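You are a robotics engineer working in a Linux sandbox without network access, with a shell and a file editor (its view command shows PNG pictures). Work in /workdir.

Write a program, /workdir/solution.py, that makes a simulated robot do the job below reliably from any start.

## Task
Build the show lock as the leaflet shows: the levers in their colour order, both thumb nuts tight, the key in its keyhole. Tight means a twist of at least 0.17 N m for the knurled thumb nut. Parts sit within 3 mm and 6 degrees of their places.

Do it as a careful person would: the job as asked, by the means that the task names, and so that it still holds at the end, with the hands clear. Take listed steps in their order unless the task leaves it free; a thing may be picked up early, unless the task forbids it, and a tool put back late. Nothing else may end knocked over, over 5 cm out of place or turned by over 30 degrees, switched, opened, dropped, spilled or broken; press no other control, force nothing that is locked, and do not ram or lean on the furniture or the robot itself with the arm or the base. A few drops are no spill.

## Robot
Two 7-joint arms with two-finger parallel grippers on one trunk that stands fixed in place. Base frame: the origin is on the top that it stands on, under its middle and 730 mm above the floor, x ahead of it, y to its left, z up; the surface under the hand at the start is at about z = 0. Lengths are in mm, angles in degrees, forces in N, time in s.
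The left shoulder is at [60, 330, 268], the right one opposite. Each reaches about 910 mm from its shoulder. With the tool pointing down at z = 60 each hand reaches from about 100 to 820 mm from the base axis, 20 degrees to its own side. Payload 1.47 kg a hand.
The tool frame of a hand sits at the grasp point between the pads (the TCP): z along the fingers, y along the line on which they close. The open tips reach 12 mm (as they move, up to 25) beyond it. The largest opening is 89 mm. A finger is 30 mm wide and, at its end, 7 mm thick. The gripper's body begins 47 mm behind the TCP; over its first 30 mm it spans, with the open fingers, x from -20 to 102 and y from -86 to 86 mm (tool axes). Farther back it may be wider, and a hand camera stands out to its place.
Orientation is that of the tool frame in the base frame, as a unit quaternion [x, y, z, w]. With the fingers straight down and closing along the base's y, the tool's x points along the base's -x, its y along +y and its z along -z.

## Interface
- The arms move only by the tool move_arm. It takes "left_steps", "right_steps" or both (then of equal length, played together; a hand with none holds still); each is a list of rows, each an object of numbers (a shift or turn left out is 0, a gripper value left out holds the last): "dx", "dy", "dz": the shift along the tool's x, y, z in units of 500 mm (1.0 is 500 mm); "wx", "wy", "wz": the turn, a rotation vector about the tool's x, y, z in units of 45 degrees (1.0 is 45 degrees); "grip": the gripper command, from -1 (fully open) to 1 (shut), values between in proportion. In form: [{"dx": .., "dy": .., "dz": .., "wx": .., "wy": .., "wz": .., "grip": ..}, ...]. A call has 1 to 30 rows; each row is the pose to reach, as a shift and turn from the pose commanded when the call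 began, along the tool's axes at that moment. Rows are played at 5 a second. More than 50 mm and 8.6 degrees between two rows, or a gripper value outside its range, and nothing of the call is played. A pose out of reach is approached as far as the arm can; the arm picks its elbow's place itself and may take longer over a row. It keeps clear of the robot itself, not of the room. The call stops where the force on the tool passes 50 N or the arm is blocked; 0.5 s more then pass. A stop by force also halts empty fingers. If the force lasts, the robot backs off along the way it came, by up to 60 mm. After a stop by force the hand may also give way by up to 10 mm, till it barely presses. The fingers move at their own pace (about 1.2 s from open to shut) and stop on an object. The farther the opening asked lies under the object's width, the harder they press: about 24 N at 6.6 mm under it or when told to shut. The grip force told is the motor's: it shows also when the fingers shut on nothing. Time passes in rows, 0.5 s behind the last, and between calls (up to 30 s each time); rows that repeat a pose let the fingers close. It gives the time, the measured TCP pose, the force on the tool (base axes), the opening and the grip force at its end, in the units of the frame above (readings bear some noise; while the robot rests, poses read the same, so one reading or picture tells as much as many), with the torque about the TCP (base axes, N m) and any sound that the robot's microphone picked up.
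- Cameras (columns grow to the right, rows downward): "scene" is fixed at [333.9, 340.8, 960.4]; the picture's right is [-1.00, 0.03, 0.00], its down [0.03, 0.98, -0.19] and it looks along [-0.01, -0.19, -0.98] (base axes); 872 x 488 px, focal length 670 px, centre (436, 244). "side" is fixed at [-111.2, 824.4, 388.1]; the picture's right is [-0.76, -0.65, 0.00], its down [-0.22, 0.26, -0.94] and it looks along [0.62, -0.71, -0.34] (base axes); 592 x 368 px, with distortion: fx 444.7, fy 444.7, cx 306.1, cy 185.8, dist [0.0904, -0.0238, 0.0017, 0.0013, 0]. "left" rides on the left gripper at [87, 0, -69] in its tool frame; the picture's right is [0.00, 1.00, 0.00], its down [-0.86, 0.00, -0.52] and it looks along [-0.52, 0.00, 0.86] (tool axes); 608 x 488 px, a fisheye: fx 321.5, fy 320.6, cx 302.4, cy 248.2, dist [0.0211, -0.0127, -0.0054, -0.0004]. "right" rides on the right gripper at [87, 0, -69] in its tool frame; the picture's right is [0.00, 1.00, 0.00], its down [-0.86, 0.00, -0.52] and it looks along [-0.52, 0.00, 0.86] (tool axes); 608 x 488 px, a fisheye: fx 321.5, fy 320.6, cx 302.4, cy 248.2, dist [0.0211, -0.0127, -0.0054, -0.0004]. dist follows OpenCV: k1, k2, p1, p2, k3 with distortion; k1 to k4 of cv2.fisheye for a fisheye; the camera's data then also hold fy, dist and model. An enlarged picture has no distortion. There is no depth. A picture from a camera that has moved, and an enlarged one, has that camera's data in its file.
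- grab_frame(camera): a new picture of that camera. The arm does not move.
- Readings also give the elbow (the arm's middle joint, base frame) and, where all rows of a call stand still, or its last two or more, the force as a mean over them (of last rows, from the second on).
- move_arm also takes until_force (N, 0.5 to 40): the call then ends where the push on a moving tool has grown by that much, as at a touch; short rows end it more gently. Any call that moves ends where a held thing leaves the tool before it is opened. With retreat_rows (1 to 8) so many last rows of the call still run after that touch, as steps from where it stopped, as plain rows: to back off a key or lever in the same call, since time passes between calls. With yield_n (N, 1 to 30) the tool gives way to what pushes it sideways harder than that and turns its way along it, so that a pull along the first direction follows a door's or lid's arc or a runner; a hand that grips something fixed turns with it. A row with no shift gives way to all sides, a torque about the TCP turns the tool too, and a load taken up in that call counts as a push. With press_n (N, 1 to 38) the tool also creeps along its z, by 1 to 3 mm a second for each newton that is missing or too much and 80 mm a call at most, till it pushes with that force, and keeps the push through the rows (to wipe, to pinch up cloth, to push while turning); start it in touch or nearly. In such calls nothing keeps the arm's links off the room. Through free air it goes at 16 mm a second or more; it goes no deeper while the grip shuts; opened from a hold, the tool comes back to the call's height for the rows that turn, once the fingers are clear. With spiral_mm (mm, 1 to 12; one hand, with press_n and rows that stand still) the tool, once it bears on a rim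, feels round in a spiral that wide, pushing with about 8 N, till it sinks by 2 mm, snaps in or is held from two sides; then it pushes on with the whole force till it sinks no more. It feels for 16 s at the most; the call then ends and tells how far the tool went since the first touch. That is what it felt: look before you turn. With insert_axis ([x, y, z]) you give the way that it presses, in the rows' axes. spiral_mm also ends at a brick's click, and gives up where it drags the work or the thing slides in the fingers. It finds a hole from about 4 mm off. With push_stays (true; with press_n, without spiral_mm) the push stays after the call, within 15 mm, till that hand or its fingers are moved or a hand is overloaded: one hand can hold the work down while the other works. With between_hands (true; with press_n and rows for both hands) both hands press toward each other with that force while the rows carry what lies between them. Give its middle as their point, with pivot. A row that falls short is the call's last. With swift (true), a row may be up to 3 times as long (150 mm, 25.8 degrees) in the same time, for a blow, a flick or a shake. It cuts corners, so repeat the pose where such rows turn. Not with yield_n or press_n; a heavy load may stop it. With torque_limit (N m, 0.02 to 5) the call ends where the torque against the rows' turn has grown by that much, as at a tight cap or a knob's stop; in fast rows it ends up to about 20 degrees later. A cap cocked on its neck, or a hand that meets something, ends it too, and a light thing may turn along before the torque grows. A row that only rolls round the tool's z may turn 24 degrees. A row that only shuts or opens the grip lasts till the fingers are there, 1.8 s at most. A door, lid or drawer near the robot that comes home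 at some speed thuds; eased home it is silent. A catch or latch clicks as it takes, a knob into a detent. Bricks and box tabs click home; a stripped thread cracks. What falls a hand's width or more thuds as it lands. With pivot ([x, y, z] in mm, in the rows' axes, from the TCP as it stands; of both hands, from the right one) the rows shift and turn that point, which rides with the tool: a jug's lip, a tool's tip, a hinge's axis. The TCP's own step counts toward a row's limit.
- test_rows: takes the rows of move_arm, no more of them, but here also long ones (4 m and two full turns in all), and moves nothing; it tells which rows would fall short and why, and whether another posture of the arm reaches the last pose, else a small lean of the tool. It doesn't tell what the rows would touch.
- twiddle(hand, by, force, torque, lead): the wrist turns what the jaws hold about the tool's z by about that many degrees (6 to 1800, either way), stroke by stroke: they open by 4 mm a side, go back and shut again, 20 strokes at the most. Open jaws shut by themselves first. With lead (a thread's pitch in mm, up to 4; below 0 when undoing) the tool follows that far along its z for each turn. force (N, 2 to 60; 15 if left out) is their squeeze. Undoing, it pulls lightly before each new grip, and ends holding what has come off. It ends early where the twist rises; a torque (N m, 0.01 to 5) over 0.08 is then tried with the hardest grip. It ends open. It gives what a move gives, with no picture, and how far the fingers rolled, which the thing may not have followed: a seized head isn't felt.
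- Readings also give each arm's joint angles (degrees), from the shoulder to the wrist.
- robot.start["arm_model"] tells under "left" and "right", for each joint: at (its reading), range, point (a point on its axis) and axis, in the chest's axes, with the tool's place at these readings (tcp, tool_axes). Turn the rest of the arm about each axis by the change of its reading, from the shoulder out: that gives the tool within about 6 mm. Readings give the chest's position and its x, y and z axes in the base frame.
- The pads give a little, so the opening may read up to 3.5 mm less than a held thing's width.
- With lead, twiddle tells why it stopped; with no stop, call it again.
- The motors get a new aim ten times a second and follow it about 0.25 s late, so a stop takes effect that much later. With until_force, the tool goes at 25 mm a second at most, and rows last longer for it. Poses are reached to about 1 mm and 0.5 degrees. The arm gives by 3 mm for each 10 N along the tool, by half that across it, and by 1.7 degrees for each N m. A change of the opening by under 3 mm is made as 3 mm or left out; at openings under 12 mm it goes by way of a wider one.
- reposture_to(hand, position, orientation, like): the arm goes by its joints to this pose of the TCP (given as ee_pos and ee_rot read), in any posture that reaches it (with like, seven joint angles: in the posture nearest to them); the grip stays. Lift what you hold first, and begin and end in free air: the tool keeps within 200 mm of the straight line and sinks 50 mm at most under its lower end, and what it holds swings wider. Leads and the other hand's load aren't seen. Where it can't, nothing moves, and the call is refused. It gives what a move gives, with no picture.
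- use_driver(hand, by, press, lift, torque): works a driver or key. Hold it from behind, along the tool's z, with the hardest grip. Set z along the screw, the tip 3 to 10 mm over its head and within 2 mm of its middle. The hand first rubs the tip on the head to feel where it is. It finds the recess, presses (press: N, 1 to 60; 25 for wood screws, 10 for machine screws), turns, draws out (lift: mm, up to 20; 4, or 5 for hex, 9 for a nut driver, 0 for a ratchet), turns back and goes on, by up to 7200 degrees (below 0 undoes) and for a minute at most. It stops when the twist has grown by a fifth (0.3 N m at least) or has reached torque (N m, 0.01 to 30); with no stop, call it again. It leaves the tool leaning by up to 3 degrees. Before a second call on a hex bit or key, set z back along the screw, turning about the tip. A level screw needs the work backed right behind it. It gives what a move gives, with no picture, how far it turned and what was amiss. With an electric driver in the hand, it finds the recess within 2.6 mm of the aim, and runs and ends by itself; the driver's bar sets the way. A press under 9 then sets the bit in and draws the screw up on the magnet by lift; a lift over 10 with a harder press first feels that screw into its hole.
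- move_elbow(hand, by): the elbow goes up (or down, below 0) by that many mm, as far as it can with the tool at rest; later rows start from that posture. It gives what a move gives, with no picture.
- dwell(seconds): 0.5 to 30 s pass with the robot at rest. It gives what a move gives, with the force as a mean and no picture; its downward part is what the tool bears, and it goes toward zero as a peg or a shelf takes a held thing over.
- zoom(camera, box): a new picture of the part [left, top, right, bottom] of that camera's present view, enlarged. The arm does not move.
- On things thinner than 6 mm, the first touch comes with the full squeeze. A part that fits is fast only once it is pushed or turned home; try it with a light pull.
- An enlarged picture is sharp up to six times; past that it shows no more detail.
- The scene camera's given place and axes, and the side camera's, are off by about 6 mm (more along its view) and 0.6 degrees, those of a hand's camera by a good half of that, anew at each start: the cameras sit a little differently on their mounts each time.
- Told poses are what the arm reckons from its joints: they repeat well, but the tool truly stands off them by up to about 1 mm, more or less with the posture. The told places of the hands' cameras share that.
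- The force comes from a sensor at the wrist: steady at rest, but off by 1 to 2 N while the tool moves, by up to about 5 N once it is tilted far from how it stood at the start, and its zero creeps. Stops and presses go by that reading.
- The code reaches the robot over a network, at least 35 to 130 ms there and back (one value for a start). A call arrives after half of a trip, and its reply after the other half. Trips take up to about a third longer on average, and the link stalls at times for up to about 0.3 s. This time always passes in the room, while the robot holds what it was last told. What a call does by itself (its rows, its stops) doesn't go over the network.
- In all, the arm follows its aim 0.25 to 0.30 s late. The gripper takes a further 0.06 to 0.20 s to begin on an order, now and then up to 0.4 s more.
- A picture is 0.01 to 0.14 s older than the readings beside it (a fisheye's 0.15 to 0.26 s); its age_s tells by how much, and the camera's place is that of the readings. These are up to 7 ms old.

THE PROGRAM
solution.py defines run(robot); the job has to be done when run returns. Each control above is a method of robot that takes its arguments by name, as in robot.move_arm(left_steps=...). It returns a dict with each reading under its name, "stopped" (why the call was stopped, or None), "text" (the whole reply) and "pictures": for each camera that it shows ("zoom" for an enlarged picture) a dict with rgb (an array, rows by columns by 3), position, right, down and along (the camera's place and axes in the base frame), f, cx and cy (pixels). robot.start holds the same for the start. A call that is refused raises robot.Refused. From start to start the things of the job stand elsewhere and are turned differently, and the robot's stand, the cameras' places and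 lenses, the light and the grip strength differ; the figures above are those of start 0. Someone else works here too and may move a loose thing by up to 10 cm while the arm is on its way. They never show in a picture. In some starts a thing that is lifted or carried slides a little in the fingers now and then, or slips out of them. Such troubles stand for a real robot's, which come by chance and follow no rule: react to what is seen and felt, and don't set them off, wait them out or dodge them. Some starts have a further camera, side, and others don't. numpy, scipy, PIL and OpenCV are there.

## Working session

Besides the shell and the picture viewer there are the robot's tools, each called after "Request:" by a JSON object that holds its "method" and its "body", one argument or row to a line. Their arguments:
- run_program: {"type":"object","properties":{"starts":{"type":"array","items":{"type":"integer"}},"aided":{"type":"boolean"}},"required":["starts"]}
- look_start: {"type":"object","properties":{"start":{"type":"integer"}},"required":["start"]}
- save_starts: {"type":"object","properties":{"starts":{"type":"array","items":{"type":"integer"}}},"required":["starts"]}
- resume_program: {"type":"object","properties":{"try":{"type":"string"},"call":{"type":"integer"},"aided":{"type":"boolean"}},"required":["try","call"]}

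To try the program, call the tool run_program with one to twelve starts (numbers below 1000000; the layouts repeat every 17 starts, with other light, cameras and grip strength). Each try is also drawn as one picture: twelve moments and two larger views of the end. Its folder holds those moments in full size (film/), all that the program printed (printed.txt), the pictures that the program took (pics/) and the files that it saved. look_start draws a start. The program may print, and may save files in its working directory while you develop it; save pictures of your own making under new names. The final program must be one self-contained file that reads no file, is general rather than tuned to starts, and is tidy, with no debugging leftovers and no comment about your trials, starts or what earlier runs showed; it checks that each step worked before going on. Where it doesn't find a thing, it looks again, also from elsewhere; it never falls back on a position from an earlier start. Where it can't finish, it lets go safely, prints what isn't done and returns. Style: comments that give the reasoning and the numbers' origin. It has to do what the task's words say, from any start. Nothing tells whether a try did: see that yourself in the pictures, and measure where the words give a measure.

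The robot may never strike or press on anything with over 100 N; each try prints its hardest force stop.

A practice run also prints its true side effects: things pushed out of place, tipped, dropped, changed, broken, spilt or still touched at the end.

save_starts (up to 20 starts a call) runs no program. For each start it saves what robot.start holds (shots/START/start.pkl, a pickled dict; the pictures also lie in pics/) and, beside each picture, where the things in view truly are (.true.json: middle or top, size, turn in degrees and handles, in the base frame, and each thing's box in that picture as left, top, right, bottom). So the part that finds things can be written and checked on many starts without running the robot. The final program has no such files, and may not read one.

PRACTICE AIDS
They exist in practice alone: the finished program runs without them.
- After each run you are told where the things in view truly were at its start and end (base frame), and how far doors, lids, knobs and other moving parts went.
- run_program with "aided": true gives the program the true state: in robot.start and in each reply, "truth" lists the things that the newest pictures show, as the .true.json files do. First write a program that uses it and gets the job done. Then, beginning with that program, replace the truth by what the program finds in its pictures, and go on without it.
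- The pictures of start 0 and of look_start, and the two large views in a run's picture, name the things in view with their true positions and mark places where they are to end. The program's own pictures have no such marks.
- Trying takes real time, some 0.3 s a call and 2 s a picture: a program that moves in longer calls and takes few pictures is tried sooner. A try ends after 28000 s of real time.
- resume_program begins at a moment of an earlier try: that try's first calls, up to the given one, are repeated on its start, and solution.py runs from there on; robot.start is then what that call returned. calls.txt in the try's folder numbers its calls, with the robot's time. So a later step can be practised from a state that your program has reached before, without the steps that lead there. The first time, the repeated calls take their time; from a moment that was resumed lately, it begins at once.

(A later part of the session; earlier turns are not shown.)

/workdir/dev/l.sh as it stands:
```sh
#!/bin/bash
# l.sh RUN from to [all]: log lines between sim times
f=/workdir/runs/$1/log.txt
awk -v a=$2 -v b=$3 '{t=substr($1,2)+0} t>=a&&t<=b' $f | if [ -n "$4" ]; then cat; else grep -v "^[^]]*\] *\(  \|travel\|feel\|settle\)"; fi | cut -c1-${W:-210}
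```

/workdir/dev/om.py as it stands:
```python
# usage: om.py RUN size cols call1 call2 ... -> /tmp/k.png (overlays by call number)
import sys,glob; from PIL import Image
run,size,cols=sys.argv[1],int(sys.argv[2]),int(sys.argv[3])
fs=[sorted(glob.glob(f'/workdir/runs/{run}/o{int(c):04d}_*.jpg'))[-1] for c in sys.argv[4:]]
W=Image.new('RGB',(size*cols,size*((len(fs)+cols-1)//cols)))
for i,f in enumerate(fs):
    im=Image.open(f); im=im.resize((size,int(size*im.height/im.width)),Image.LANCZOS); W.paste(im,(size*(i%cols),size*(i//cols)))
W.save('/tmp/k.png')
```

```bash
cd /workdir; W=200 dev/l.sh 019_start35 1640 4300 all | grep -v "settle\|fit CASE\|travel\|reposture\|test:\|fallen?\|recognise\|fit BLOCK" | cut -c1-190 | head -90
```

```text
[1666s c866]    twiddle {'hand': 'left', 'by': 1800, 'force': 15, 'torque': 0.25, 'lead': 1.0} | fingers rolled: 238.0 strokes: 4 stopped: the twist at the wrist rose to the torque asked for
[1670s c870]   fit NUT 0.94 (225.6,300.5,50.9 y-35.2 l0.2)
[1670s c870] inspect >>> nut [0.6 0.2] [  0.4   0.3   0.1   0.1   0.2 160. ]
[1676s c874]   fit KEY 0.85 (457.8,456.2,6.6 y-80.8 l2.6)
[1676s c874] find key (458.0,454.9,6.4 y-82.0 l2.0)
[1682s c879] plan === key (458.0,454.9,6.4 y-82.0 l2.0) left cost 3.9 gap 14.0 pick [ 17. 414.  88. -10.   0.   2.  -0.] place [   1.  225.  105. -106.]
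[1688s c883]   fit KEY 0.87 (457.8,454.6,6.4 y-81.6 l2.6)
[1692s c886] feel left -0.04 off [ 0.07 -0.06 -0.04  0.12 -0.03 -0.03] F [0.9, -1.0, 1.1]
[1697s c890]   fit KEY 0.96 (458.4,453.9,6.5 y-82.3 l2.0)
[1697s c890] look_at_held key change [ 0.64  0.   -0.01 -0.24 -0.02  0.01] gap 4.1
[1707s c894]   fit KEY 0.99 (285.6,333.5,98.8 y164.8 l0.9)
[1707s c894] look_at_held key change [ 0.3  -0.26 -0.02 -0.04 -0.92 -0.  ] gap 4.1
[1711s c897] feel left 0.05 off [ 0.16 -0.2   0.05 -0.08 -0.34 -0.03] F [0.6, -1.1, 0.2]
[1712s c899]   fit KEY 0.99 (284.3,332.8,55.4 y164.6 l0.2)
[1712s c899] look_at_held key change [-0.   -0.26 -0.3   0.   -0.03 -0.01] gap 4.1
[1717s c901]    move_arm {'until_force': 4} | stopped in row 18 (left hand): TOUCH line, as far along as the tool got [284.5, 333.7, 106.0] F [0.5, -1.4, 1.0] M [0.17, 0.12, -0.01] gap 4.1
[1717s c901] feel left 2.59 off [-0.08  0.3   2.59  0.48 -0.07  0.01] F [0.5, -1.4, 1.0]
[1718s c902]    move_arm {'until_force': 4} | stopped in row 3 (left hand): TOUCH line, as far along as the tool got [284.8, 333.8, 106.0] F [0.7, -0.9, 0.9] M [0.13, 0.14, -0.01] gap 4.1
[1718s c902] feel left 2.59 off [ 0.12  0.25  2.59  0.   -0.    0.  ] F [0.7, -0.9, 0.9]
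[1724s c907]   fit KEY 0.93 (284.2,333.3,22.8 y164.2 l4.7)
[1729s c912]   fit KEY 0.82 (283.5,332.9,22.8 y164.1 l4.7)
[1729s c912] inspect >>> key [3.  4.9] [-0.   0.3  0.1  4.8  0.5 -0.5]
[1729s c912] install TROUBLE the key is not to be seen in its place
[1729s c912] PRINT Another attempt is needed: the key is not to be seen in its place.
[1731s c913] recover done
[1735s c917]   fit KEY 0.18 (457.0,454.4,6.2 y-80.6 l4.1)
[1741s c921]   fit KEY 0.16 (457.6,454.5,6.9 y-81.9 l3.7)
[1747s c925]   fit KEY 0.29 (457.6,453.7,6.6 y-82.2 l1.2)
[1752s c931]   fit KEY 0.87 (284.4,337.8,19.1 y164.1 l0.9)
[1763s c938]   fit KEYw 0.69 (284.6,338.5,23.2 y163.2 l0.7)
[1763s c938] confirm key True (284.6,338.5,23.2 y163.2 l0.7)
[1763s c938] find key (284.6,338.5,23.2 y163.2 l0.7)
[1763s c940] plan === key (284.6,338.5,23.2 y163.2 l0.7) left cost 5.7 gap 14.0 pick [  2. 224. 105.  71.   0.   1.  -0.] place [  1. 223. 105.  74.]
[1772s c944]   fit KEY 0.90 (283.9,335.4,23.2 y166.7 l0.7)
[1777s c947] feel left 0.28 off [-0.19  0.31  0.28  0.09 -0.07  0.24] F [0.8, -0.8, 0.2]
[1783s c952]   fit KEY 0.83 (284.4,335.2,23.2 y166.7 l0.7)
[1783s c952] look_at_held key change [-0.07  0.29 -0.   -0.15 -0.    0.  ] gap 4.1
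[1789s c956]   fit KEY 0.93 (282.8,331.5,100.2 y164.6 l1.5)
[1789s c956] look_at_held key change [ 0.51  0.11 -1.38  0.21 -1.61  0.01] gap 4.1
[1793s c959] feel left -0.30 off [ 0.25 -0.33 -0.28 -0.29 -0.13  0.  ] F [1.0, -0.4, 0.1]
[1794s c961]   fit KEY 0.96 (283.5,333.5,54.3 y164.6 l0.5)
[1794s c961] look_at_held key change [-0.03  0.1   0.26  0.09  0.1   0.01] gap 4.1
[1798s c963]    move_arm {'until_force': 4} | stopped in row 16 (left hand): TOUCH line, as far along as the tool got [283.5, 332.5, 107.3] F [0.9, -0.7, 0.6] M [0.15, 0.14, 0.0] gap 4.1
[1798s c963] feel left 5.53 off [-0.39  0.09  5.52  0.07 -0.09  0.  ] F [0.9, -0.7, 0.6]
[1799s c964]    move_arm {'until_force': 4} | stopped in row 3 (left hand): TOUCH line, as far along as the tool got [283.7, 332.5, 107.3] F [0.7, -0.6, 0.4] M [0.15, 0.15, 0.0] gap 4.1
[1799s c964] feel left 5.53 off [-0.24 -0.16  5.53 -0.   -0.   -0.  ] F [0.7, -0.6, 0.4]
[1803s c967]   fit KEY 0.97 (283.5,333.4,54.5 y164.6 l0.7)
[1803s c967] look_at_held key change [ 0.01  0.19  0.15  0.34 -0.03  0.02] gap 4.1
[1807s c969]    move_arm {'until_force': 4} | stopped in row 17 (left hand): TOUCH line, as far along as the tool got [283.8, 332.4, 107.4] F [0.8, -0.5, 0.7] M [0.12, 0.17, 0.01] gap 4.1
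[1807s c969] feel left 5.63 off [-0.29  0.06  5.62  0.07 -0.09  0.  ] F [0.8, -0.5, 0.7]
[1808s c970]    move_arm {'until_force': 4} | stopped in row 3 (left hand): TOUCH line, as far along as the tool got [284.1, 332.3, 107.4] F [0.9, -0.6, 0.9] M [0.13, 0.17, 0.0] gap 4.1
[1808s c970] feel left 5.63 off [-0.18 -0.28  5.63 -0.   -0.   -0.  ] F [0.9, -0.6, 0.9]
[1812s c973]   fit KEY 0.95 (283.3,333.9,54.5 y164.6 l0.7)
[1812s c973] look_at_held key change [ 0.02  0.1   0.13  0.37 -0.05  0.02] gap 4.1
[1817s c976]    move_arm {'until_force': 4} | stopped in row 17 (left hand): TOUCH line, as far along as the tool got [283.5, 332.7, 107.4] F [0.8, -0.3, 1.1] M [0.07, 0.18, 0.0] gap 4.1
[1817s c976] feel left 5.49 off [-0.05  0.14  5.49 -0.    0.    0.  ] F [0.8, -0.3, 1.1]
[1818s c977]    move_arm {'until_force': 4} | stopped in row 2 (left hand): TOUCH line, as far along as the tool got [283.5, 332.7, 107.4] F [0.5, -0.2, 1.1] M [0.07, 0.15, 0.01] gap 4.1
[1818s c977] feel left 5.49 off [-0.2  -0.03  5.49 -0.    0.    0.  ] F [0.5, -0.2, 1.1]
[1822s c980]   fit KEY 0.95 (284.6,333.1,54.9 y164.6 l0.2)
[1822s c980] look_at_held key change [ 0.02  0.    0.03  0.01 -0.07  0.  ] gap 4.1
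[1827s c983]    move_arm {'until_force': 4} | stopped in row 17 (left hand): TOUCH line, as far along as the tool got [282.2, 331.7, 107.2] F [0.8, -0.5, 0.8] M [0.08, 0.15, 0.01] gap 4.1
[1827s c983] feel left 5.27 off [-0.31  0.31  5.26 -0.    0.    0.  ] F [0.8, -0.5, 0.8]
[1828s c984]    move_arm {'until_force': 4} | stopped in row 3 (left hand): TOUCH line, as far along as the tool got [282.5, 331.7, 107.2] F [0.8, -0.2, 0.8] M [0.07, 0.14, 0.0] gap 4.1
[1828s c984] feel left 5.27 off [-0.27 -0.32  5.26 -0.    0.    0.  ] F [0.8, -0.2, 0.8]
[1832s c987]   fit KEY 0.98 (283.3,332.7,54.6 y164.6 l0.5)
[1832s c987] look_at_held key change [ 0.    0.01  0.06 -0.4  -0.   -0.02] gap 4.1
[1838s c991]    move_arm {'until_force': 4} | stopped in row 16 (left hand): TOUCH line, as far along as the tool got [284.2, 331.5, 107.3] F [0.8, -0.5, 1.4] M [0.09, 0.16, 0.0] gap 4.1
[1838s c991] feel left 5.30 off [-0.34 -0.56  5.29 -0.   -0.   -0.  ] F [0.8, -0.5, 1.4]
[1840s c992]    move_arm {'until_force': 4} | stopped in row 3 (left hand): TOUCH line, as far along as the tool got [284.3, 331.5, 107.3] F [0.8, -0.2, 1.0] M [0.07, 0.13, 0.0] gap 4.1
[1840s c992] feel left 5.30 off [-0.21 -0.08  5.3  -0.   -0.   -0.  ] F [0.8, -0.2, 1.0]
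[1843s c995]   fit KEY 0.97 (284.0,332.7,54.2 y164.6 l0.5)
[1843s c995] look_at_held key change [-0.04 -0.09  0.22  0.29  0.12  0.02] gap 4.1
[1848s c998]    move_arm {'until_force': 4} | stopped in row 16 (left hand): TOUCH line, as far along as the tool got [282.7, 332.4, 107.5] F [1.3, -1.0, 0.6] M [0.09, 0.13, 0.01] gap 4.1
[1848s c998] feel left 5.29 off [-0.79 -0.75  5.27  0.02  0.16  0.  ] F [1.3, -1.0, 0.6]
[1850s c999]    move_arm {'until_force': 4} | stopped in row 3 (left hand): TOUCH line, as far along as the tool got [282.5, 332.3, 107.5] F [1.8, -1.4, 1.0] M [0.07, 0.14, 0.01] gap 4.1
[1850s c999] feel left 5.29 off [-0.03  0.18  5.29  0.07 -0.09  0.  ] F [1.8, -1.4, 1.0]
[1852s c1000] install TROUBLE the key does not go in
[1852s c1000] PRINT Another attempt is needed: the key does not go in.
[1856s c1003] free_place (252.0,423.9,6.5 y119.7 l56.7)(246.4,420.8,11.6 y119.8 l88.8)
[1868s c1006]    move_arm {'until_force': 4.0} | stopped in row 12 (left hand): TOUCH line, as far along as the tool got [310.0, 457.8, 52.2] F [0.9, -1.0, 0.2] M [0.03, 0.14, -0.16] gap 4.1
[1868s c1006] feel left 2.05 off [ 1.72  0.32  1.13 -0.45  0.02  0.03] F [0.9, -1.0, 0.2]
[1872s c1008] recover done
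[1872s c1009] plan === key (246.4,420.8,11.6 y119.8 l88.8) NONE
[1872s c1011] plan_drag === key (246.4,420.8,11.6 y119.8 l88.8) to (246.4,390.8,11.6 y119.8 l88.8) left cost 1.0 (284.9,442.8,49.8 y30.0 l180.0)
[1881s c1015]   fit KEYw 0.65 (243.9,419.3,11.5 y120.3 l88.8)
[1887s c1018]    move_arm {'until_force': 4.0} | stopped in row 12 (left hand): TOUCH line, as far along as the tool got [282.8, 442.2, 50.1] F [0.9, -0.5, 1.0] M [0.08, 0.12, 0.0] gap 0.0
[1887s c1018] feel left 2.31 off [-0.85  0.15  2.32  0.1  -0.22 -0.1 ] F [0.9, -0.5, 1.0]
[1899s c1024]   fit KEY 0.30 (457.9,453.7,6.9 y-80.8 l2.6)
[1903s c1028]   fit KEY 0.16 (457.9,454.3,7.1 y-83.1 l3.6)
[1909s c1032]   fit KEY 0.24 (457.4,454.6,6.8 y-82.0 l2.0)
```

```bash
cd /workdir; for d in runs/01[4589]_start*; do k=$(grep -h "inspect >>> key" $d/log.txt | sed 's/.*key//' | tr '\n' ' '); c=$(grep -h "inspect >>> cover" $d/log.txt | tail -1| sed 's/.*\] \[//' | cut -c1-16);  s=$(grep -h "inspect >>> sleeve" $d/log.txt | tail -1| sed 's/.*\] \[//' ); [ -n "$k" ] && echo "${d#runs/} key$k cover $c sleeve $s"; done | tr -s ' ' | cut -c1-200; grep -h "seat=pose(KEYWAY" keep/src_01[458]/45_job.py; ls runs/019_start35/ | grep -v "^o\|state"; head -c 1500 runs/019_start35/printed.txt | tail -c 600
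```

```text
014_start3 key [0.6 2.4] [-0.5 -0.9 -0.2 -2.2 0.7 -0.8] cover -0. -0.7 -0.5 - sleeve 0.5 0.1 -0. 0. 0. -0.1]
015_start0 key [0.5 1. ] [ 0.4 0.3 0.2 1. -0.1 -0.3] cover 0.9 -0.2 0. - sleeve 0.1 -0.4 -0. 0.1 0. -1.9]
015_start10 key [0.6 1.8] [ 0.4 -0.5 -0.2 -1.1 0.2 1.4] cover -0.4 -0.6 0.2 - sleeve -0.2 0.1 -0.1 -0. -0.1 0.6]
015_start2 key [0.7 2.7] [-0.3 0.5 0.2 1.1 1.3 2.1] cover 0.2 0.2 0.1 - sleeve -0.3 0. -0.1 0.1 -0.1 -0.2]
015_start4 key [0.8 2.6] [-0.9 0.4 0.1 1. 0.3 -2.4] cover -0.1 -0.4 0.1 - sleeve 0.1 0.2 -0.1 0. -0. 1. ]
015_start5 key [0.4 2.8] [-0.2 -0.6 -0. -1.5 0.3 2.4] cover -1. 0.5 -0.2 - sleeve 0.3 0. -0.1 0.1 0. 1.4]
018_start11 key [0.6 1.5] [-0.4 0. -0.1 0.3 -0.3 1.5] cover -0.1 -0.4 0.3 - sleeve -0.2 -0.4 -0.2 0. -0.1 -0.1]
018_start12 key [0.6 2.3] [ 0.3 0.2 0.2 0.6 -1.1 -2. ] cover -0.3 -0.1 -0. - sleeve -0.1 -0.1 -0.2 0. -0.2 2. ]
018_start13 key [0.2 0.3] [ 0.2 0.1 -0. 0.1 -0. -0.2] cover -0.1 0.2 -0. - sleeve -0.4 -0. -0.2 0.1 0. -0.4]
018_start14 key [0.5 2.4] [ 0.4 0.7 0.1 1.6 -0. 1.8] cover 0.4 -0. 0.2 - sleeve 0.2 0.1 -0. 0.1 0.1 1.1]
018_start15 key [0.3 0.9] [-0.1 0.1 0.2 0.4 0.3 0.8] cover 0.2 0.2 0. - sleeve 0. -0.5 -0. 0.1 0. -0.9]
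018_start16 key [0.3 1.5] [ 0.5 0.3 0.1 0.4 -0.3 -1.4] cover 0.3 -0.3 0. sleeve -0.1 -0.6 -0. 0.1 -0.1 2.2]
018_start3 key [4.8 1.5] [ 0.3 -4.2 -0.1 1. -0.8 -0.8] [0.8 1.6] [ 0.6 -0.3 -0.2 0. 0.2 -1.6] cover -0.1 -0.8 -0.1 - sleeve 0.2 0.3 -0.1 0.1 0.1 -0.2]
018_start6 key [0.9 1.1] [ 0.3 0.1 0. 0.4 0.8 -0.6] cover 0.2 0.1 -0.1 sleeve -0.3 -0.2 -0.1 0.1 -0.1 0.3]
018_start8 key [0.4 1.9] [-1.1 0.4 0.2 1. 1.5 0.4] cover -0.5 -0.7 -0.1 sleeve 0.3 0.2 -0.1 0.1 0. 2. ]
018_start9 key [0.4 2.3] [ 0.6 0.2 0.1 0.2 -0.3 -2.3] cover -0. -0.9 -0. - sleeve -0.2 -0.2 -0. 0.1 -0.1 -2.4]
019_start35 key [3. 4.9] [-0. 0.3 0.1 4.8 0.5 -0.5] [1.4 1.8] [ 1.9 0.1 0.7 -0.2 -1.2 -1.3] cover 0.1 -0.9 -0.4 - sleeve 0.3 0.1 -0. 0.1 0.1 0.8]
019_start44 key [2. 0.7] [ 1.1 1.2 0.5 -0.2 0.3 -0.5] cover -0. -0.5 0.2 - sleeve 0. 0.5 -0. 0. 0. -1. ]
019_start46 key [3.6 4.1] [ 0.4 -0.9 -0.1 3.9 -1. 0.6] [2.7 4.7] [ 1.2 0. 0.1 4.1 -2.3 0.5] [2.1 1.8] [ 0.2 -0.9 -0.1 1.8 0.2 0.3] cover -0.2 0.1 0. sleeve 0.1 0.1 -0. 0.2 0. 0.2]
                         seat=pose(KEYWAY[0], KEYWAY[1] - 0.5, FLOOR),
                         seat=pose(KEYWAY[0], KEYWAY[1] - 0.5, FLOOR),
                         seat=pose(KEYWAY[0], KEYWAY[1] - 0.5, FLOOR),
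calls.txt
film
film.png
log.txt
pics
printed.txt
solution.py
[778s] ! the left arm has fallen short of its goal.
[878s] ! the green lever does not go in.
[969s] ! the green lever does not go in.
[1729s] ! the key is not to be seen in its place.
[1852s] ! the key does not go in.
[2481s] ! the left arm was stopped: stopped in row 19 (left hand): the force on the tool passed its limit at 63 N (the readings are from after the stop); the commanded pose is now the measured one.
[2835s] ! the fingers do not hold the key as they should.
[4219s] The lock is built.
[4230s] real 6754 s, cpu 979
```

```bash
cd /workdir; W=200 dev/l.sh 019_start35 1870 4300 | grep "plan\|PRINT\|find \|confirm\|free_place\|inspect" | cut -c1-170 | sed 's/Another attempt is needed/!/' | head -60
```

```text
[1872s c1009] plan === key (246.4,420.8,11.6 y119.8 l88.8) NONE
[1872s c1011] plan_drag === key (246.4,420.8,11.6 y119.8 l88.8) to (246.4,390.8,11.6 y119.8 l88.8) left cost 1.0 (284.9,442.8,49.8 y30.0 l180.0)
[1934s c1050] confirm key True (254.1,400.2,3.0 y122.4 l90.0)
[1934s c1050] find key (254.1,400.2,3.0 y122.4 l90.0)
[1934s c1052] plan === key (254.1,400.2,3.0 y122.4 l90.0) left cost 4.4 gap 35.8 pick [ 23. 270.  26.  10.   0.   0.   0.] RELAY w25.8
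[1956s c1065] free_place (306.5,420.7,3.0 y128.9 l89.4)(306.5,420.7,3.0 y119.9 l90.0)
[1970s c1072] plan === key (306.5,420.7,3.0 y119.9 l90.0) left cost 4.4 gap 35.8 pick [ 22. 326.  26.   8.   0.  -0.   0.] RELAY w25.8
[1986s c1084] free_place (360.7,446.5,3.0 y152.8 l89.8)(360.7,446.5,3.0 y150.0 l90.0)
[2001s c1091] plan === key (360.7,446.5,3.0 y150.0 l90.0) left cost 4.5 gap 35.8 pick [ 27. 375.  26.  33.  -0.  -0.   0.] RELAY w25.8
[2017s c1103] free_place (326.2,498.9,3.0 y67.3 l89.5)(326.2,498.9,3.0 y60.8 l90.0)
[2022s c1104] PRINT !: the part has slipped out of the fingers.
[2098s c1140] confirm key False None
[2192s c1160] confirm key False None
[2204s c1168] confirm key True (359.1,497.9,-2.3 y-62.2 l80.9)
[2204s c1168] find key (359.1,497.9,-2.3 y-62.2 l80.9)
[2204s c1169] plan === key (359.1,497.9,-2.3 y-62.2 l80.9) NONE
[2204s c1171] plan_drag === key (359.1,497.9,-2.3 y-62.2 l80.9) to (374.1,472.0,-2.3 y-62.2 l80.9) left cost 1.0 (338.3,459.4,35.4 y30.0 l180.0)
[2260s c1207] confirm key False None
[2326s c1227] confirm key True (356.9,497.8,-2.1 y-81.6 l87.4)
[2326s c1227] find key (356.9,497.8,-2.1 y-81.6 l87.4)
[2326s c1228] plan === key (356.9,497.8,-2.1 y-81.6 l87.4) NONE
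[2326s c1230] plan_drag === key (356.9,497.8,-2.1 y-81.6 l87.4) to (356.9,527.8,-2.1 y-81.6 l87.4) left cost 1.0 (337.1,458.2,28.0 y30.0 l180.0)
[2400s c1271] confirm key True (357.6,528.7,3.0 y-23.9 l90.0)
[2400s c1271] find key (357.6,528.7,3.0 y-23.9 l90.0)
[2400s c1274] plan === key (357.6,528.7,3.0 y-23.9 l90.0) left cost 4.5 gap 35.8 pick [ 27. 305.  26.  39.   0.  -0.  -0.] RELAY w25.8
[2426s c1287] free_place (320.4,518.7,3.3 y1.2 l90.2)(320.4,518.7,3.0 y-0.6 l90.0)
[2441s c1294] plan === key (320.4,518.7,3.0 y-0.6 l90.0) left cost 24.3 gap 35.8 pick [ 24. 283.  30.  69.  -6.  45.   2.] place [ -1. 250.  94. -14.]
[2481s c1319] PRINT !: the left arm was stopped: stopped in row 19 (left hand): the force on the tool passed its limit at 63 N (the readings are f
[2512s c1343] confirm key True (318.7,519.9,0.8 y-177.8 l89.4)
[2512s c1343] find key (318.7,519.9,0.8 y-177.8 l89.4)
[2512s c1344] plan === key (318.7,519.9,0.8 y-177.8 l89.4) NONE
[2512s c1346] plan_drag === key (318.7,519.9,0.8 y-177.8 l89.4) to (305.7,527.4,0.8 y-177.8 l89.4) left cost 1.0 (316.5,475.6,30.2 y30.0 l180.0)
[2574s c1383] confirm key False None
[2668s c1403] confirm key False None
[2682s c1411] confirm key True (318.5,519.1,0.4 y-9.7 l89.1)
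[2682s c1411] find key (318.5,519.1,0.4 y-9.7 l89.1)
[2682s c1412] plan === key (318.5,519.1,0.4 y-9.7 l89.1) NONE
[2682s c1414] plan_drag === key (318.5,519.1,0.4 y-9.7 l89.1) to (318.5,534.1,0.4 y-9.7 l89.1) left cost 1.0 (316.2,474.8,29.0 y30.0 l180.0)
[2810s c1458] confirm key False None
[2816s c1462] confirm key True (320.8,534.5,3.0 y-171.1 l88.9)
[2816s c1462] find key (320.8,534.5,3.0 y-171.1 l88.9)
[2816s c1464] plan === key (320.8,534.5,3.0 y-171.1 l88.9) left cost 21.3 gap 35.8 pick [ 27. 294.  32.  56.   8.  43.  -3.] place [ -1. 250.  94. -14.]
[2835s c1474] PRINT !: the fingers do not hold the key as they should.
[2839s c1477] PRINT !: the part has slipped out of the fingers.
[2844s c1481] plan === key (321.2,533.2,2.9 y-170.7 l88.9) left cost 29.3 gap 35.8 pick [ 27. 294.  32.  56.   8.  43.  -3.] place [ -1. 250.  94. -14.]
[2899s c1517] confirm key False None
[2993s c1537] confirm key False None
[3007s c1545] confirm key True (319.0,537.2,0.8 y171.1 l89.6)
[3007s c1545] find key (319.0,537.2,0.8 y171.1 l89.6)
[3007s c1546] plan === key (319.0,537.2,0.8 y171.1 l89.6) NONE
[3007s c1548] plan_drag === key (319.0,537.2,0.8 y171.1 l89.6) to (304.0,563.2,0.8 y171.1 l89.6) left cost 1.0 (309.0,494.0,30.1 y30.0 l180.0)
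[3095s c1586] confirm key False None
[3127s c1602] confirm key True (321.5,536.6,-1.7 y-45.3 l83.0)
[3127s c1602] find key (321.5,536.6,-1.7 y-45.3 l83.0)
[3127s c1603] plan === key (321.5,536.6,-1.7 y-45.3 l83.0) NONE
[3127s c1605] plan_drag === key (321.5,536.6,-1.7 y-45.3 l83.0) to (321.5,551.6,-1.7 y-45.3 l83.0) left cost 1.0 (310.2,494.0,33.8 y30.0 l180.0)
[3225s c1649] confirm key False None
[3250s c1661] confirm key True (319.6,551.0,4.4 y-7.0 l90.5)
[3250s c1661] find key (319.6,551.0,4.4 y-7.0 l90.5)
[3250s c1662] plan === key (319.6,551.0,4.4 y-7.0 l90.5) NONE
```

```bash
cd /workdir; grep "KEY\|fallen" runs/019_start35/log.txt | awk '{t=substr($1,2)+0} t>1880&&t<2330' | cut -c1-120 | head -24; python3 dev/om.py 019_start35 500 3 1015 1050 1168 1227 1343 1462
```

```text
[1881s c1015]   fit KEYw 0.65 (243.9,419.3,11.5 y120.3 l88.8)
[1899s c1024]   fit KEY 0.30 (457.9,453.7,6.9 y-80.8 l2.6)
[1903s c1028]   fit KEY 0.16 (457.9,454.3,7.1 y-83.1 l3.6)
[1909s c1032]   fit KEY 0.24 (457.4,454.6,6.8 y-82.0 l2.0)
[1919s c1042] fallen? key [280. 410.  23.] True 0.79 (254.0,400.2,1.6 y-29.1 l92.4)
[1927s c1046]   fit KEYw 0.63 (253.7,400.3,-2.0 y-55.3 l90.2)
[1934s c1050]   fit KEYw 0.77 (254.1,400.2,1.9 y114.4 l90.5)
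[1943s c1056]   fit KEYw 0.78 (254.8,399.9,2.7 y122.8 l90.0)
[1952s c1063]   fit KEY 0.90 (255.6,399.1,2.3 y126.6 l89.7)
[1975s c1076]   fit KEYw 0.77 (306.6,420.9,2.6 y121.1 l89.9)
[1982s c1082]   fit KEY 0.85 (306.6,420.3,1.9 y127.3 l89.4)
[2006s c1095]   fit KEYw 0.77 (360.2,447.7,3.1 y148.1 l90.1)
[2013s c1101]   fit KEY 0.91 (361.3,446.8,2.5 y154.9 l89.6)
[2029s c1110]   fit KEY 0.30 (457.7,456.3,6.7 y-79.9 l3.1)
[2033s c1114]   fit KEY 0.29 (457.8,454.0,6.8 y-81.5 l2.8)
[2038s c1118]   fit KEY 0.02 (457.7,454.0,6.6 y-82.1 l2.0)
[2046s c1128] fallen? key [361. 478.  23.] True 0.77 (355.1,497.1,-10.1 y-120.7 l71.4)
[2046s c1128] fallen? key [361. 478.  23.] False 0.70 (358.3,495.5,-3.9 y-32.9 l35.7)
[2082s c1132]   fit KEYw 0.53 (355.7,497.7,-7.3 y-147.9 l76.2)
[2090s c1136]   fit KEYw 0.54 (358.9,500.0,4.2 y-127.0 l71.4)
[2098s c1140]   fit KEYw 0.49 (355.1,497.2,-9.8 y-143.5 l75.3)
[2110s c1146] fallen? key [336. 467.  46.] True 0.76 (359.8,497.1,-7.2 y-80.6 l77.5)
[2110s c1146] fallen? key [336. 467.  46.] False 0.78 (359.8,497.2,-6.8 y-75.3 l77.3)
[2110s c1147] fallen? key [361. 478.  23.] True 0.74 (359.7,497.0,-7.3 y-80.1 l77.4)
```

View /tmp/k.png

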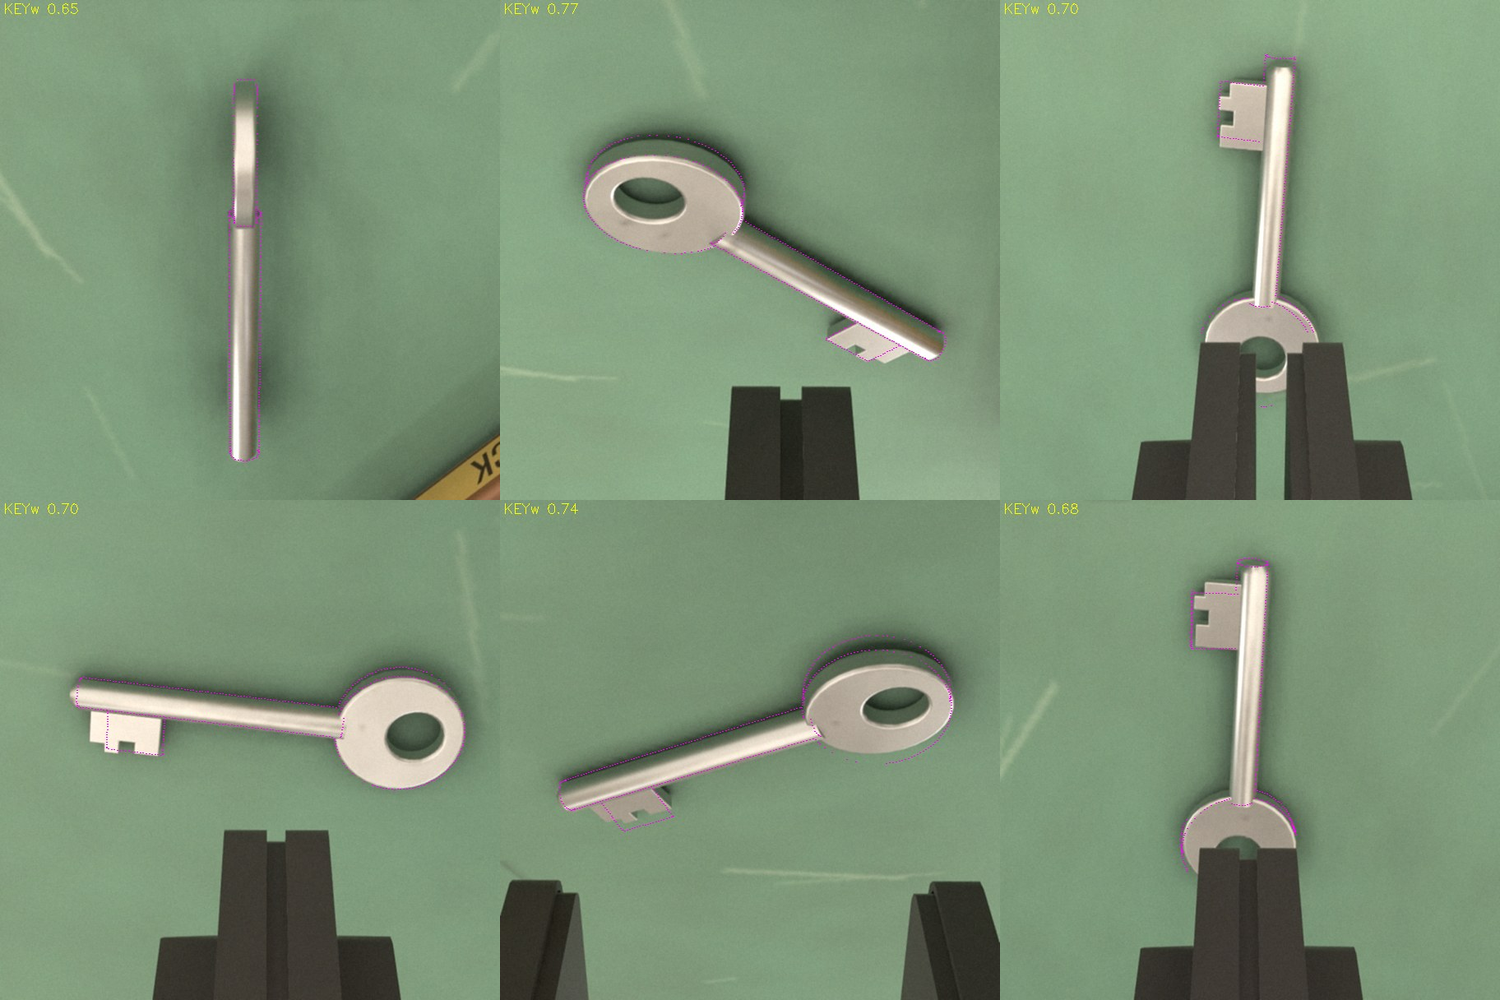

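```bash
cd /workdir; t=$(grep DROP runs/019_start34/log.txt | tail -1 | sed 's/^\[\([0-9]*\)s.*/\1/'); W=200 dev/l.sh 019_start34 $t $((t+420)) all | grep -v "settle\|travel\|reposture\|test:\|fit CASE\|recover done\|TROUBLE" | cut -c1-215 | sed 's/Another attempt is needed/!/' | head -48
```

```text
[1204s c674] PRINT DROP red lever case
[1204s c674] (295.0,142.7,67.6 y16.9 l0.3)
[1208s c677] PRINT !: the part has slipped out of the fingers.
[1231s c694] fallen? red lever [294. 142.  20.] True 0.80 (293.4,143.1,32.1 y19.7 l17.7)
[1239s c698]   fit LEVERw 0.64 (292.1,138.3,15.8 y20.1 l17.3)
[1247s c702]   fit LEVERw 0.76 (293.4,143.6,34.0 y18.2 l21.9)
[1247s c702] confirm red lever True (293.4,143.6,34.0 y18.2 l21.9)
[1247s c702] find red lever (293.4,143.6,34.0 y18.2 l21.9)
[1261s c707] plan === red lever (293.4,143.6,34.0 y18.2 l21.9) NONE
[1261s c709] plan_drag === red lever (293.4,143.6,34.0 y18.2 l21.9) to (278.4,143.6,34.0 y18.2 l21.9) right cost 2.7 (279.0,145.8,71.9 y60.0 l180.0)
[1273s c714]   fit LEVER 0.78 (293.9,145.5,34.1 y17.9 l21.8)
[1279s c717] feel left 0.95 off [-0.49 -0.13  0.96  0.04 -0.01 -0.12] F [0.3, -0.3, 3.5]
[1289s c724] fallen? red lever [296. 148.  20.] True 0.88 (294.9,146.3,24.7 y18.1 l4.2)
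[1297s c728]   fit LEVERw 0.90 (294.9,146.6,26.2 y18.5 l0.1)
[1297s c728] confirm red lever True (294.9,146.6,26.2 y18.5 l0.1)
[1297s c728] find red lever (294.9,146.6,26.2 y18.5 l0.1)
[1297s c729] plan === red lever (294.9,146.6,26.2 y18.5 l0.1) NONE
[1315s c738] plan_drag === red lever (294.9,146.6,26.2 y18.5 l0.1) to (268.9,131.6,26.2 y18.5 l0.1) left cost 15.6 (311.3,165.4,58.1 y-120.0 l155.0)
[1327s c743]   fit LEVER 0.89 (293.9,144.0,25.9 y18.1 l0.1)
[1332s c746]    move_arm {'until_force': 4.0} | stopped in row 10 (left hand): TOUCH line, as far along as the tool got [308.4, 157.2, 70.4] F [-0.2, 0.7, -1.1] M [-0.06, -0.06, -0.07] gap 0.0
[1332s c746] feel left 15.91 off [ 0.12  0.87 15.93  0.07  0.27  0.16] F [-0.2, 0.7, -1.1]
[1346s c753] fallen? red lever [283. 138.  20.] True 0.70 (281.0,134.2,26.8 y16.3 l0.9)
[1353s c757]   fit LEVERw 0.60 (281.0,134.6,25.3 y16.2 l0.8)
[1360s c761]   fit LEVERw 0.61 (281.0,134.5,25.5 y16.4 l0.7)
[1368s c765]   fit LEVERw 0.75 (281.0,134.5,26.0 y16.2 l0.7)
[1368s c765] confirm red lever True (281.0,134.5,26.0 y16.2 l0.7)
[1368s c765] find red lever (281.0,134.5,26.0 y16.2 l0.7)
[1380s c770] plan === red lever (281.0,134.5,26.0 y16.2 l0.7) NONE
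[1380s c772] plan_drag === red lever (281.0,134.5,26.0 y16.2 l0.7) to (281.0,149.5,26.0 y16.2 l0.7) right cost 10.9 (296.1,140.8,57.9 y-60.0 l155.0)
[1392s c777]   fit LEVER 0.84 (281.4,136.5,25.6 y16.3 l0.5)
[1397s c780]    move_arm {'until_force': 4.0} | stopped in row 10 (right hand): TOUCH line, as far along as the tool got [299.6, 138.4, 69.5] F [0.1, 0.5, 1.0] M [-0.06, -0.01, -0.03] gap 0.0
[1397s c780] feel left 15.16 off [ 0.12  0.59 15.16 -0.05  0.13 -0.34] F [0.1, 0.5, 1.0]
[1408s c787] fallen? red lever [284. 141.  20.] True 0.84 (281.4,137.1,25.1 y17.3 l0.2)
[1416s c791]   fit LEVERw 0.74 (281.2,137.6,24.0 y17.5 l6.9)
[1416s c791] confirm red lever True (281.2,137.6,24.0 y17.5 l6.9)
[1416s c791] find red lever (281.2,137.6,24.0 y17.5 l6.9)
[1416s c792] plan === red lever (281.2,137.6,24.0 y17.5 l6.9) NONE
[1416s c794] plan_drag === red lever (281.2,137.6,24.0 y17.5 l6.9) to (268.3,130.1,24.0 y17.5 l6.9) right cost 19.4 (295.0,155.8,57.6 y-60.0 l155.0)
[1422s c798]   fit LEVER 0.65 (281.5,137.6,24.3 y17.4 l6.9)
[1428s c801] feel left 0.44 off [ 0.14  0.64  0.44  0.02  0.02 -0.3 ] F [0.0, 0.9, 1.3]
[1446s c812] fallen? red lever [282. 139.  20.] True 0.82 (280.9,137.0,24.0 y17.8 l6.5)
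[1453s c816]   fit LEVERw 0.72 (281.3,136.7,26.0 y17.7 l0.5)
[1453s c816] confirm red lever True (281.3,136.7,26.0 y17.7 l0.5)
[1453s c816] find red lever (281.3,136.7,26.0 y17.7 l0.5)
[1453s c817] plan === red lever (281.3,136.7,26.0 y17.7 l0.5) NONE
[1453s c819] plan_drag === red lever (281.3,136.7,26.0 y17.7 l0.5) to (266.3,136.7,26.0 y17.7 l0.5) right cost 10.0 (293.7,154.1,57.7 y-30.0 l155.0)
[1462s c823]   fit LEVER 0.86 (281.2,136.8,26.1 y17.5 l0.2)
[1467s c826] feel left 0.74 off [-0.11 -0.07  0.74 -0.02  0.04 -0.17] F [-0.3, 1.8, 2.2]
```

```bash
cd /workdir; for r in 38 46; do t=$(grep "DROP \(collar\|sleeve\)" runs/019_start$r/log.txt | tail -1 | sed 's/^\[\([0-9]*\)s.*/\1/'); echo "== $r"; W=200 dev/l.sh 019_start$r $t $((t+3500)) | grep "plan\|PRINT\|find \|free_place\|inspect" | cut -c1-175 | sed 's/Another attempt is needed/!/' | head -17; done; grep -h -B3 "blocked" runs/019_start39/log.txt | head -5 | cut -c1-300
```

```text
== 38
[1193s c722] PRINT DROP collar mid
[1197s c725] PRINT !: the part has slipped out of the fingers.
[1218s c741] find collar (288.2,128.7,23.2 y135.7 l0.5)
[1232s c746] plan === collar (288.2,128.7,23.2 y135.7 l0.5) NONE
[1232s c746] plan_drag === collar (288.2,128.7,23.2 y135.7 l0.5) to (288.2,113.7,23.2 y135.7 l0.5) NONE
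[1232s c748] plan_drag === collar (288.2,128.7,23.2 y135.7 l0.5) to (280.7,115.7,23.2 y135.7 l0.5) right cost 10.7 (287.6,126.1,56.6 y30.0 l155.0)
[1268s c768] find collar (280.9,116.4,23.4 y45.1 l1.1)
[1268s c769] plan === collar (280.9,116.4,23.4 y45.1 l1.1) NONE
[1268s c769] plan_drag === collar (280.9,116.4,23.4 y45.1 l1.1) to (288.4,129.4,23.4 y45.1 l1.1) NONE
[1268s c771] plan_drag === collar (280.9,116.4,23.4 y45.1 l1.1) to (267.9,108.9,23.4 y45.1 l1.1) right cost 5.4 (280.9,116.4,52.9 y30.0 l180.0)
[1298s c791] find collar (269.8,110.4,23.6 y13.8 l0.3)
[1298s c792] plan === collar (269.8,110.4,23.6 y13.8 l0.3) NONE
[1298s c792] plan_drag === collar (269.8,110.4,23.6 y13.8 l0.3) to (295.7,125.4,23.6 y13.8 l0.3) NONE
[1298s c792] plan_drag === collar (269.8,110.4,23.6 y13.8 l0.3) to (256.8,102.9,23.6 y13.8 l0.3) NONE
[1298s c794] plan_drag === collar (269.8,110.4,23.6 y13.8 l0.3) to (282.7,117.9,23.6 y13.8 l0.3) right cost 6.4 (269.8,110.4,53.0 y-150.0 l180.0)
[1336s c815] find collar (283.7,113.5,23.5 y-107.7 l0.9)
[1344s c819] plan === collar (283.7,113.5,23.5 y-107.7 l0.9) NONE
== 46
[1074s c515] PRINT DROP sleeve case
[1077s c518] PRINT !: the part has slipped out of the fingers.
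[1097s c533] find sleeve (495.3,278.9,13.2 y-1.2 l91.7)
[1097s c534] plan === sleeve (495.3,278.9,13.2 y-1.2 l91.7) NONE
[1097s c534] plan_drag === sleeve (495.3,278.9,13.2 y-1.2 l91.7) to (525.3,278.9,13.2 y-1.2 l91.7) NONE
[1097s c534] plan_drag === sleeve (495.3,278.9,13.2 y-1.2 l91.7) to (495.3,308.9,13.2 y-1.2 l91.7) NONE
[1097s c534] plan_drag === sleeve (495.3,278.9,13.2 y-1.2 l91.7) to (521.3,293.9,13.2 y-1.2 l91.7) NONE
[1097s c534] plan_drag === sleeve (495.3,278.9,13.2 y-1.2 l91.7) to (521.3,263.9,13.2 y-1.2 l91.7) NONE
[1097s c534] PRINT !: no arm can get at the sleeve.
[1206s c685] find sleeve (481.8,263.4,14.9 y90.0 l90.1)
[1206s c686] plan === sleeve (481.8,263.4,14.9 y90.0 l90.1) NONE
[1225s c695] plan_drag === sleeve (481.8,263.4,14.9 y90.0 l90.1) to (511.8,263.4,14.9 y90.0 l90.1) left cost 4.2 (493.5,263.3,47.2 y-60.0 l180.0)
[1264s c716] PRINT !: the left arm was stopped: stopped in row 19 (left hand): the force on the tool passed its limit at 58 N (the readings are from af
[1278s c725] PRINT !: the left arm was stopped: stopped in row 18 (left hand): the force on the tool passed its limit at 78 N (the readings are from af
[1291s c733] PRINT !: the left arm was stopped: stopped in row 20 (left hand): the arm was blocked (hand on something outside); the commanded pose is n
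[1305s c742] PRINT !: the left arm was stopped: stopped in row 17 (left hand): the force on the tool passed its limit at 55 N (the readings are from af
[1317s c750] PRINT !: the left arm was stopped: stopped in row 17 (left hand): the force on the tool passed its limit at 62 N (the readings are from af
[303s c185] travel left [-71. 261. 103. 162.] J [-56. -44. 132. 113.   7. 105. 151.] elbow [-36. 119. 455.]
[308s c187]    move_arm {'until_force': 4.0} | stopped in row 12 (left hand): TOUCH line, as far along as the tool got [142.6, 146.4, 33.5] F [0.3, 0.0, 0.3] M [0.02, 0.05, 0.06] gap 27.5
[308s c187] feel left 2.12 off [-1.71  0.53  1.47  0.18 -0.12  0.03] F [0.3, 0.0, 0.3]
[311s c189]    move_arm {} | stops so far: 1 stopped in row 3 (left hand): the arm was blocked (arm near the robot's body); the commanded pose is now the measured one [142.4, 142.8, 34.7] F [0.2, -0.1, 0.1] M [0.0, 0.0, 0.04] gap 32.6
[311s c189] install TROUBLE the left arm was stopped: stopped in row 3 (left hand): the arm was blocked (arm near the robot's body); the commanded pose is now the measured one
```

```bash
cd /workdir; W=230 dev/l.sh 019_start41 170 330 all | grep -v "recognise\|fit \|TROUBLE" | cut -c1-200 | head -40; cat runs/016_start*/probe.txt | head -30
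```

```text
[170s c112]   test: right hand would fall short: row 23, 24, 25 (row 23: the arm would meet the other arm; short by 9.0 mm and 1.0
[177s c114] travel right [ 77. 457. 179.  68.] J [ 34.  -2.  40. 128.  14.  51. -80.] elbow [  68. -284.  562.]
[184s c118] travel right [ 70. 484. 179.  -0.] J [ 30.  -1.  39. 129.   1.  42.  -1.] elbow [  75. -283.  562.]
[191s c122] travel right [ 74. 459. 179. -68.] J [ 32.  -1.  46. 127. -12.  51.  79.] elbow [  67. -281.  562.]
[198s c126] travel right [  72.  550.  179. -139.] J [ 46.  28.  35.  92. -22.  75. 154.] elbow [ 160. -183.  507.]
[199s c128] calibrate right fix [ 0.74 -2.99  5.11  0.21  0.04  0.07] case (173.0,156.9,0.1 y99.0 l0.1)
[210s c131] travel right [-25. 400. 330. -90.] J [-16. -15.  -7. 116.  -2.  79.  92.] elbow [  31. -329.  564.]
[211s c132]    reposture_to {'hand': 'right', 'position': [422.52311481465995, -499.1473046962798, 330.0], 'like': [-25.0, -20, 0, 120, 0, 75, np.float64(90.0)], 'orientation': [-0.5372996083468239, 0
[212s c134] travel left [ 55. 400. 330.  -0.] J [-149.   45.  122.  113.  -38.   94.   34.] elbow [-80. 465. 493.]
[216s c135]    reposture_to {'hand': 'left', 'position': [289.43863498302176, 657.5551735851698, 330.0], 'like': [-54.99859051404732, -20, 0, 120, 0, 75, np.float64(-0.22864935161962308)], 'orientatio
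[218s c137]   test: left hand would fall short: row 25, 26, 27, 28 (row 25: the arm would meet the robot's body; short by 31.0 mm 
[221s c141]   test: left hand would fall short: row 26, 27, 28, 29 (row 26: the arm would meet the robot's body; short by 12.0 mm 
[223s c143] travel left [ 55. 400. 330.  -0.] J [-59. -16.   3. 117.   1.  79.  -1.] elbow [ 47. 303. 564.]
[226s c144]    reposture_to {'hand': 'left', 'position': [289.43057454041843, 657.5608177155966, 330.0], 'like': [-150, 44, 121, 113, -37, 94, 33], 'orientation': [0.8870108331782218, 0.46174861323503
[229s c148]   test: right hand would fall short: row 28, 29 (row 28: the arm would meet the robot's body; short by 11.0 mm and 0.0
[229s c148] PRINT Another attempt is needed: no arm can reach the place of the latch bar.
[232s c150] recover done
[234s c152] travel right [-25. 400. 330. -90.] J [-26. -15.   0. 116.   0.  79.  90.] elbow [  36. -318.  564.]
[235s c153]    reposture_to {'hand': 'right', 'position': [422.52311481465995, -499.1473046962798, 330.0], 'like': [-25.0, -20, 0, 120, 0, 75, np.float64(89.97752960016575)], 'orientation': [-0.537464
[236s c155] travel left [ 55. 400. 330.  -0.] J [-150.   45.  122.  113.  -37.   94.   34.] elbow [-80. 464. 494.]
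[239s c156]    reposture_to {'hand': 'left', 'position': [289.43057454041843, 657.5608177155966, 330.0], 'like': [-55.0, -20, 0, 120, 0, 75, np.float64(-0.2321682901157942)], 'orientation': [0.8879445
[240s c158]   test: left hand would fall short: row 25, 26, 27, 28 (row 25: the arm would meet the robot's body; short by 33.0 mm 
[246s c164] plan === latch bar (202.5,417.2,0.1 y-52.7 l0.1) left cost 4.1 gap 37.9 pick [ 19. 176.  35.  18.   0. -15.   0.] RELAY w27.9
[252s c166] travel left [ 21. 194. 146.  17.] J [-40. -42.  15. 163.  12.  73.   2.] elbow [-51. 220. 521.]
[258s c171] feel left -0.29 off [ 0.04  0.14 -0.29  0.04  0.16  0.24] F [0.0, -0.5, 0.3]
[259s c172] settle [-0.38  0.21  0.03  0.04  0.16  0.24]
[261s c174] look_at_held latch bar change [-0.22 -0.3   0.18  0.16 -0.58  0.32] gap 28.1
[264s c176] free_place (320.0,380.0,0.0 y-90.0 l0.0)(320.0,380.0,0.0 y-90.0 l0.0)
[268s c177] travel left [  3. 279. 147.  -2.] J [-29. -22.  25. 149.   9.  66. -10.] elbow [ 15. 280. 558.]
[274s c179]    move_arm {'until_force': 4.0} | stopped in row 12 (left hand): TOUCH line, as far along as the tool got [321.8, 343.1, 34.3] F [-0.5, -0.3, 0.7] M [0.03, -0.05, -0.01] gap 28.1
[274s c179] feel left 1.27 off [ 0.12  0.18  1.28 -0.11  0.29 -0.14] F [-0.5, -0.3, 0.7]
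[281s c186]   test: left hand would fall short: row 26, 27, 28, 29 (row 26: the arm would meet the robot's body; short by 5.0 mm a
[284s c190]   test: left hand would fall short: row 26, 27, 28, 29 (row 26: the arm would meet the robot's body; short by 5.0 mm a
[289s c192] travel left [ 55. 399. 330.  -0.] J [-54. -15.  -1. 116.  -0.  79.   0.] elbow [ 43. 309. 564.]
[293s c193]    reposture_to {'hand': 'left', 'position': [289.43057454041843, 657.5608177155966, 330.0], 'like': [-150, 44, 121, 113, -37, 94, 33], 'orientation': [0.8870108331782218, 0.46174861323503
[296s c197]   test: right hand would fall short: row 26, 27, 28, 29 (row 26: the arm would meet the robot's body; short by 3.0 mm 
[296s c197] PRINT Another attempt is needed: no arm can reach the place of the latch bar.
[299s c199] recover done
[301s c201] travel right [-25. 400. 330. -90.] J [-26. -15.   0. 116.   0.  79.  90.] elbow [  36. -318.  564.]
[301s c202]    reposture_to {'hand': 'right', 'position': [422.52311481465995, -499.1473046962798, 330.0], 'like': [-25.0, -20, 0, 120, 0, 75, np.float64(90.0)], 'orientation': [-0.5372996083468239, 0
('right', -90, 33, 55) [-28.6, -13.0, -21.9, 96.1, -4.8, 96.0, 4.8] [37.4, -15.8, 11.0, 121.2, 3.1, 74.3, -3.0]
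phi     -65   -55   -45   -35   -25   -15     0    15    25    35    42
 -150  252b  244b  236b   99b  119b  137b  164o  999o  999o  999o  999o
 -120   81b   85b   87b   95b  105b  131o  164o  140o  999o  999o  999o
  -90  123b  126b  130b  134b  135o  161o  164o  138o  138o  999b  999b
  -60  158b  156b  152b  150b  201o  203o  164o  120b  999b  999b  999b
  -30  999o  999o  999o  999o  999o  999o  289b  999b  999b  999b  999b
    0  999o  999o  999o  999o  999o  999o  999j  286j  230b  257b  275b
   30  999o  999o  999o  999o  999o  189o  164o  110o   85b   81b  234b
   60  160b  157b  153b  149o  150o  139o  164o  131o  105b   95b   89b
   90  999b  999b  999b  999b  999b  145o  164o  161o  135o  134b  131b
  120  999b  999b  999b  999b  999b  121o  164o  203o  202o  150o  151b
  150  999b  999b  999b  999b  999b  130b  164o  999o  999o  999o  999o
  180  999b  999b  275b  249b  120b  144b  999o  999o  999o  999o  999o
('left', 33, 33, 55) [-23.8, -21.5, -7.7, 126.2, -3.1, 75.1, 2.9] [-1.0, -16.5, -20.5, 115.9, -5.8, 79.7, -124.8]
phi     -65   -55   -45   -35   -25   -15     0    15    25    35    42
 -150   72b   80b   86b  106b  125b  142b  180j  260b  999j  999j  999j
 -120   88b   94b   98b  100b  108b  134b  180j  215b  212j  199j  176j
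  -90  104b  116b  126b  135b  141b  169b  180j  160j  150b  146b  143b
  -60  165b  165b  164b  181j  204j  200j  180j  140b  116j  105b  103b
  -30  999j  999j  999j  999j  999j  267b  180j  115b   99b   95b   92b
    0  999j  999j  999j  999j  999j  291j  180j  108j   88j   84b   81b
   30  999j  999j  999j  999j  999j  260b  180j  114b   95j   89b   86b
   60  171b  170b  168b  190b  210b  215b  180j  134b  118j  101b   99b
   90  132b  136b  142b  146b  150b  169j  180j  170b  141b  135b  129b
  120   94b   99b  101b  106b  118b  139j  190b  200j  201j  181j  163b
  150   80b   86b   98j  105b  125b  138j  210b  999j  999j  999j  999j
  180   69b   75b   81b  104b  128b  152b  196b  291j  999j  999j  999j
('left', -47, 33, 55) [53.2, -21.4, -5.2, 126.3, -2.0, 75.1, 2.0] [-6.6, -16.0, -15.9, 116.0, -4.3, 79.5, -126.4]
phi     -65   -55   -45   -35   -25   -15     0    15    25    35    42
```

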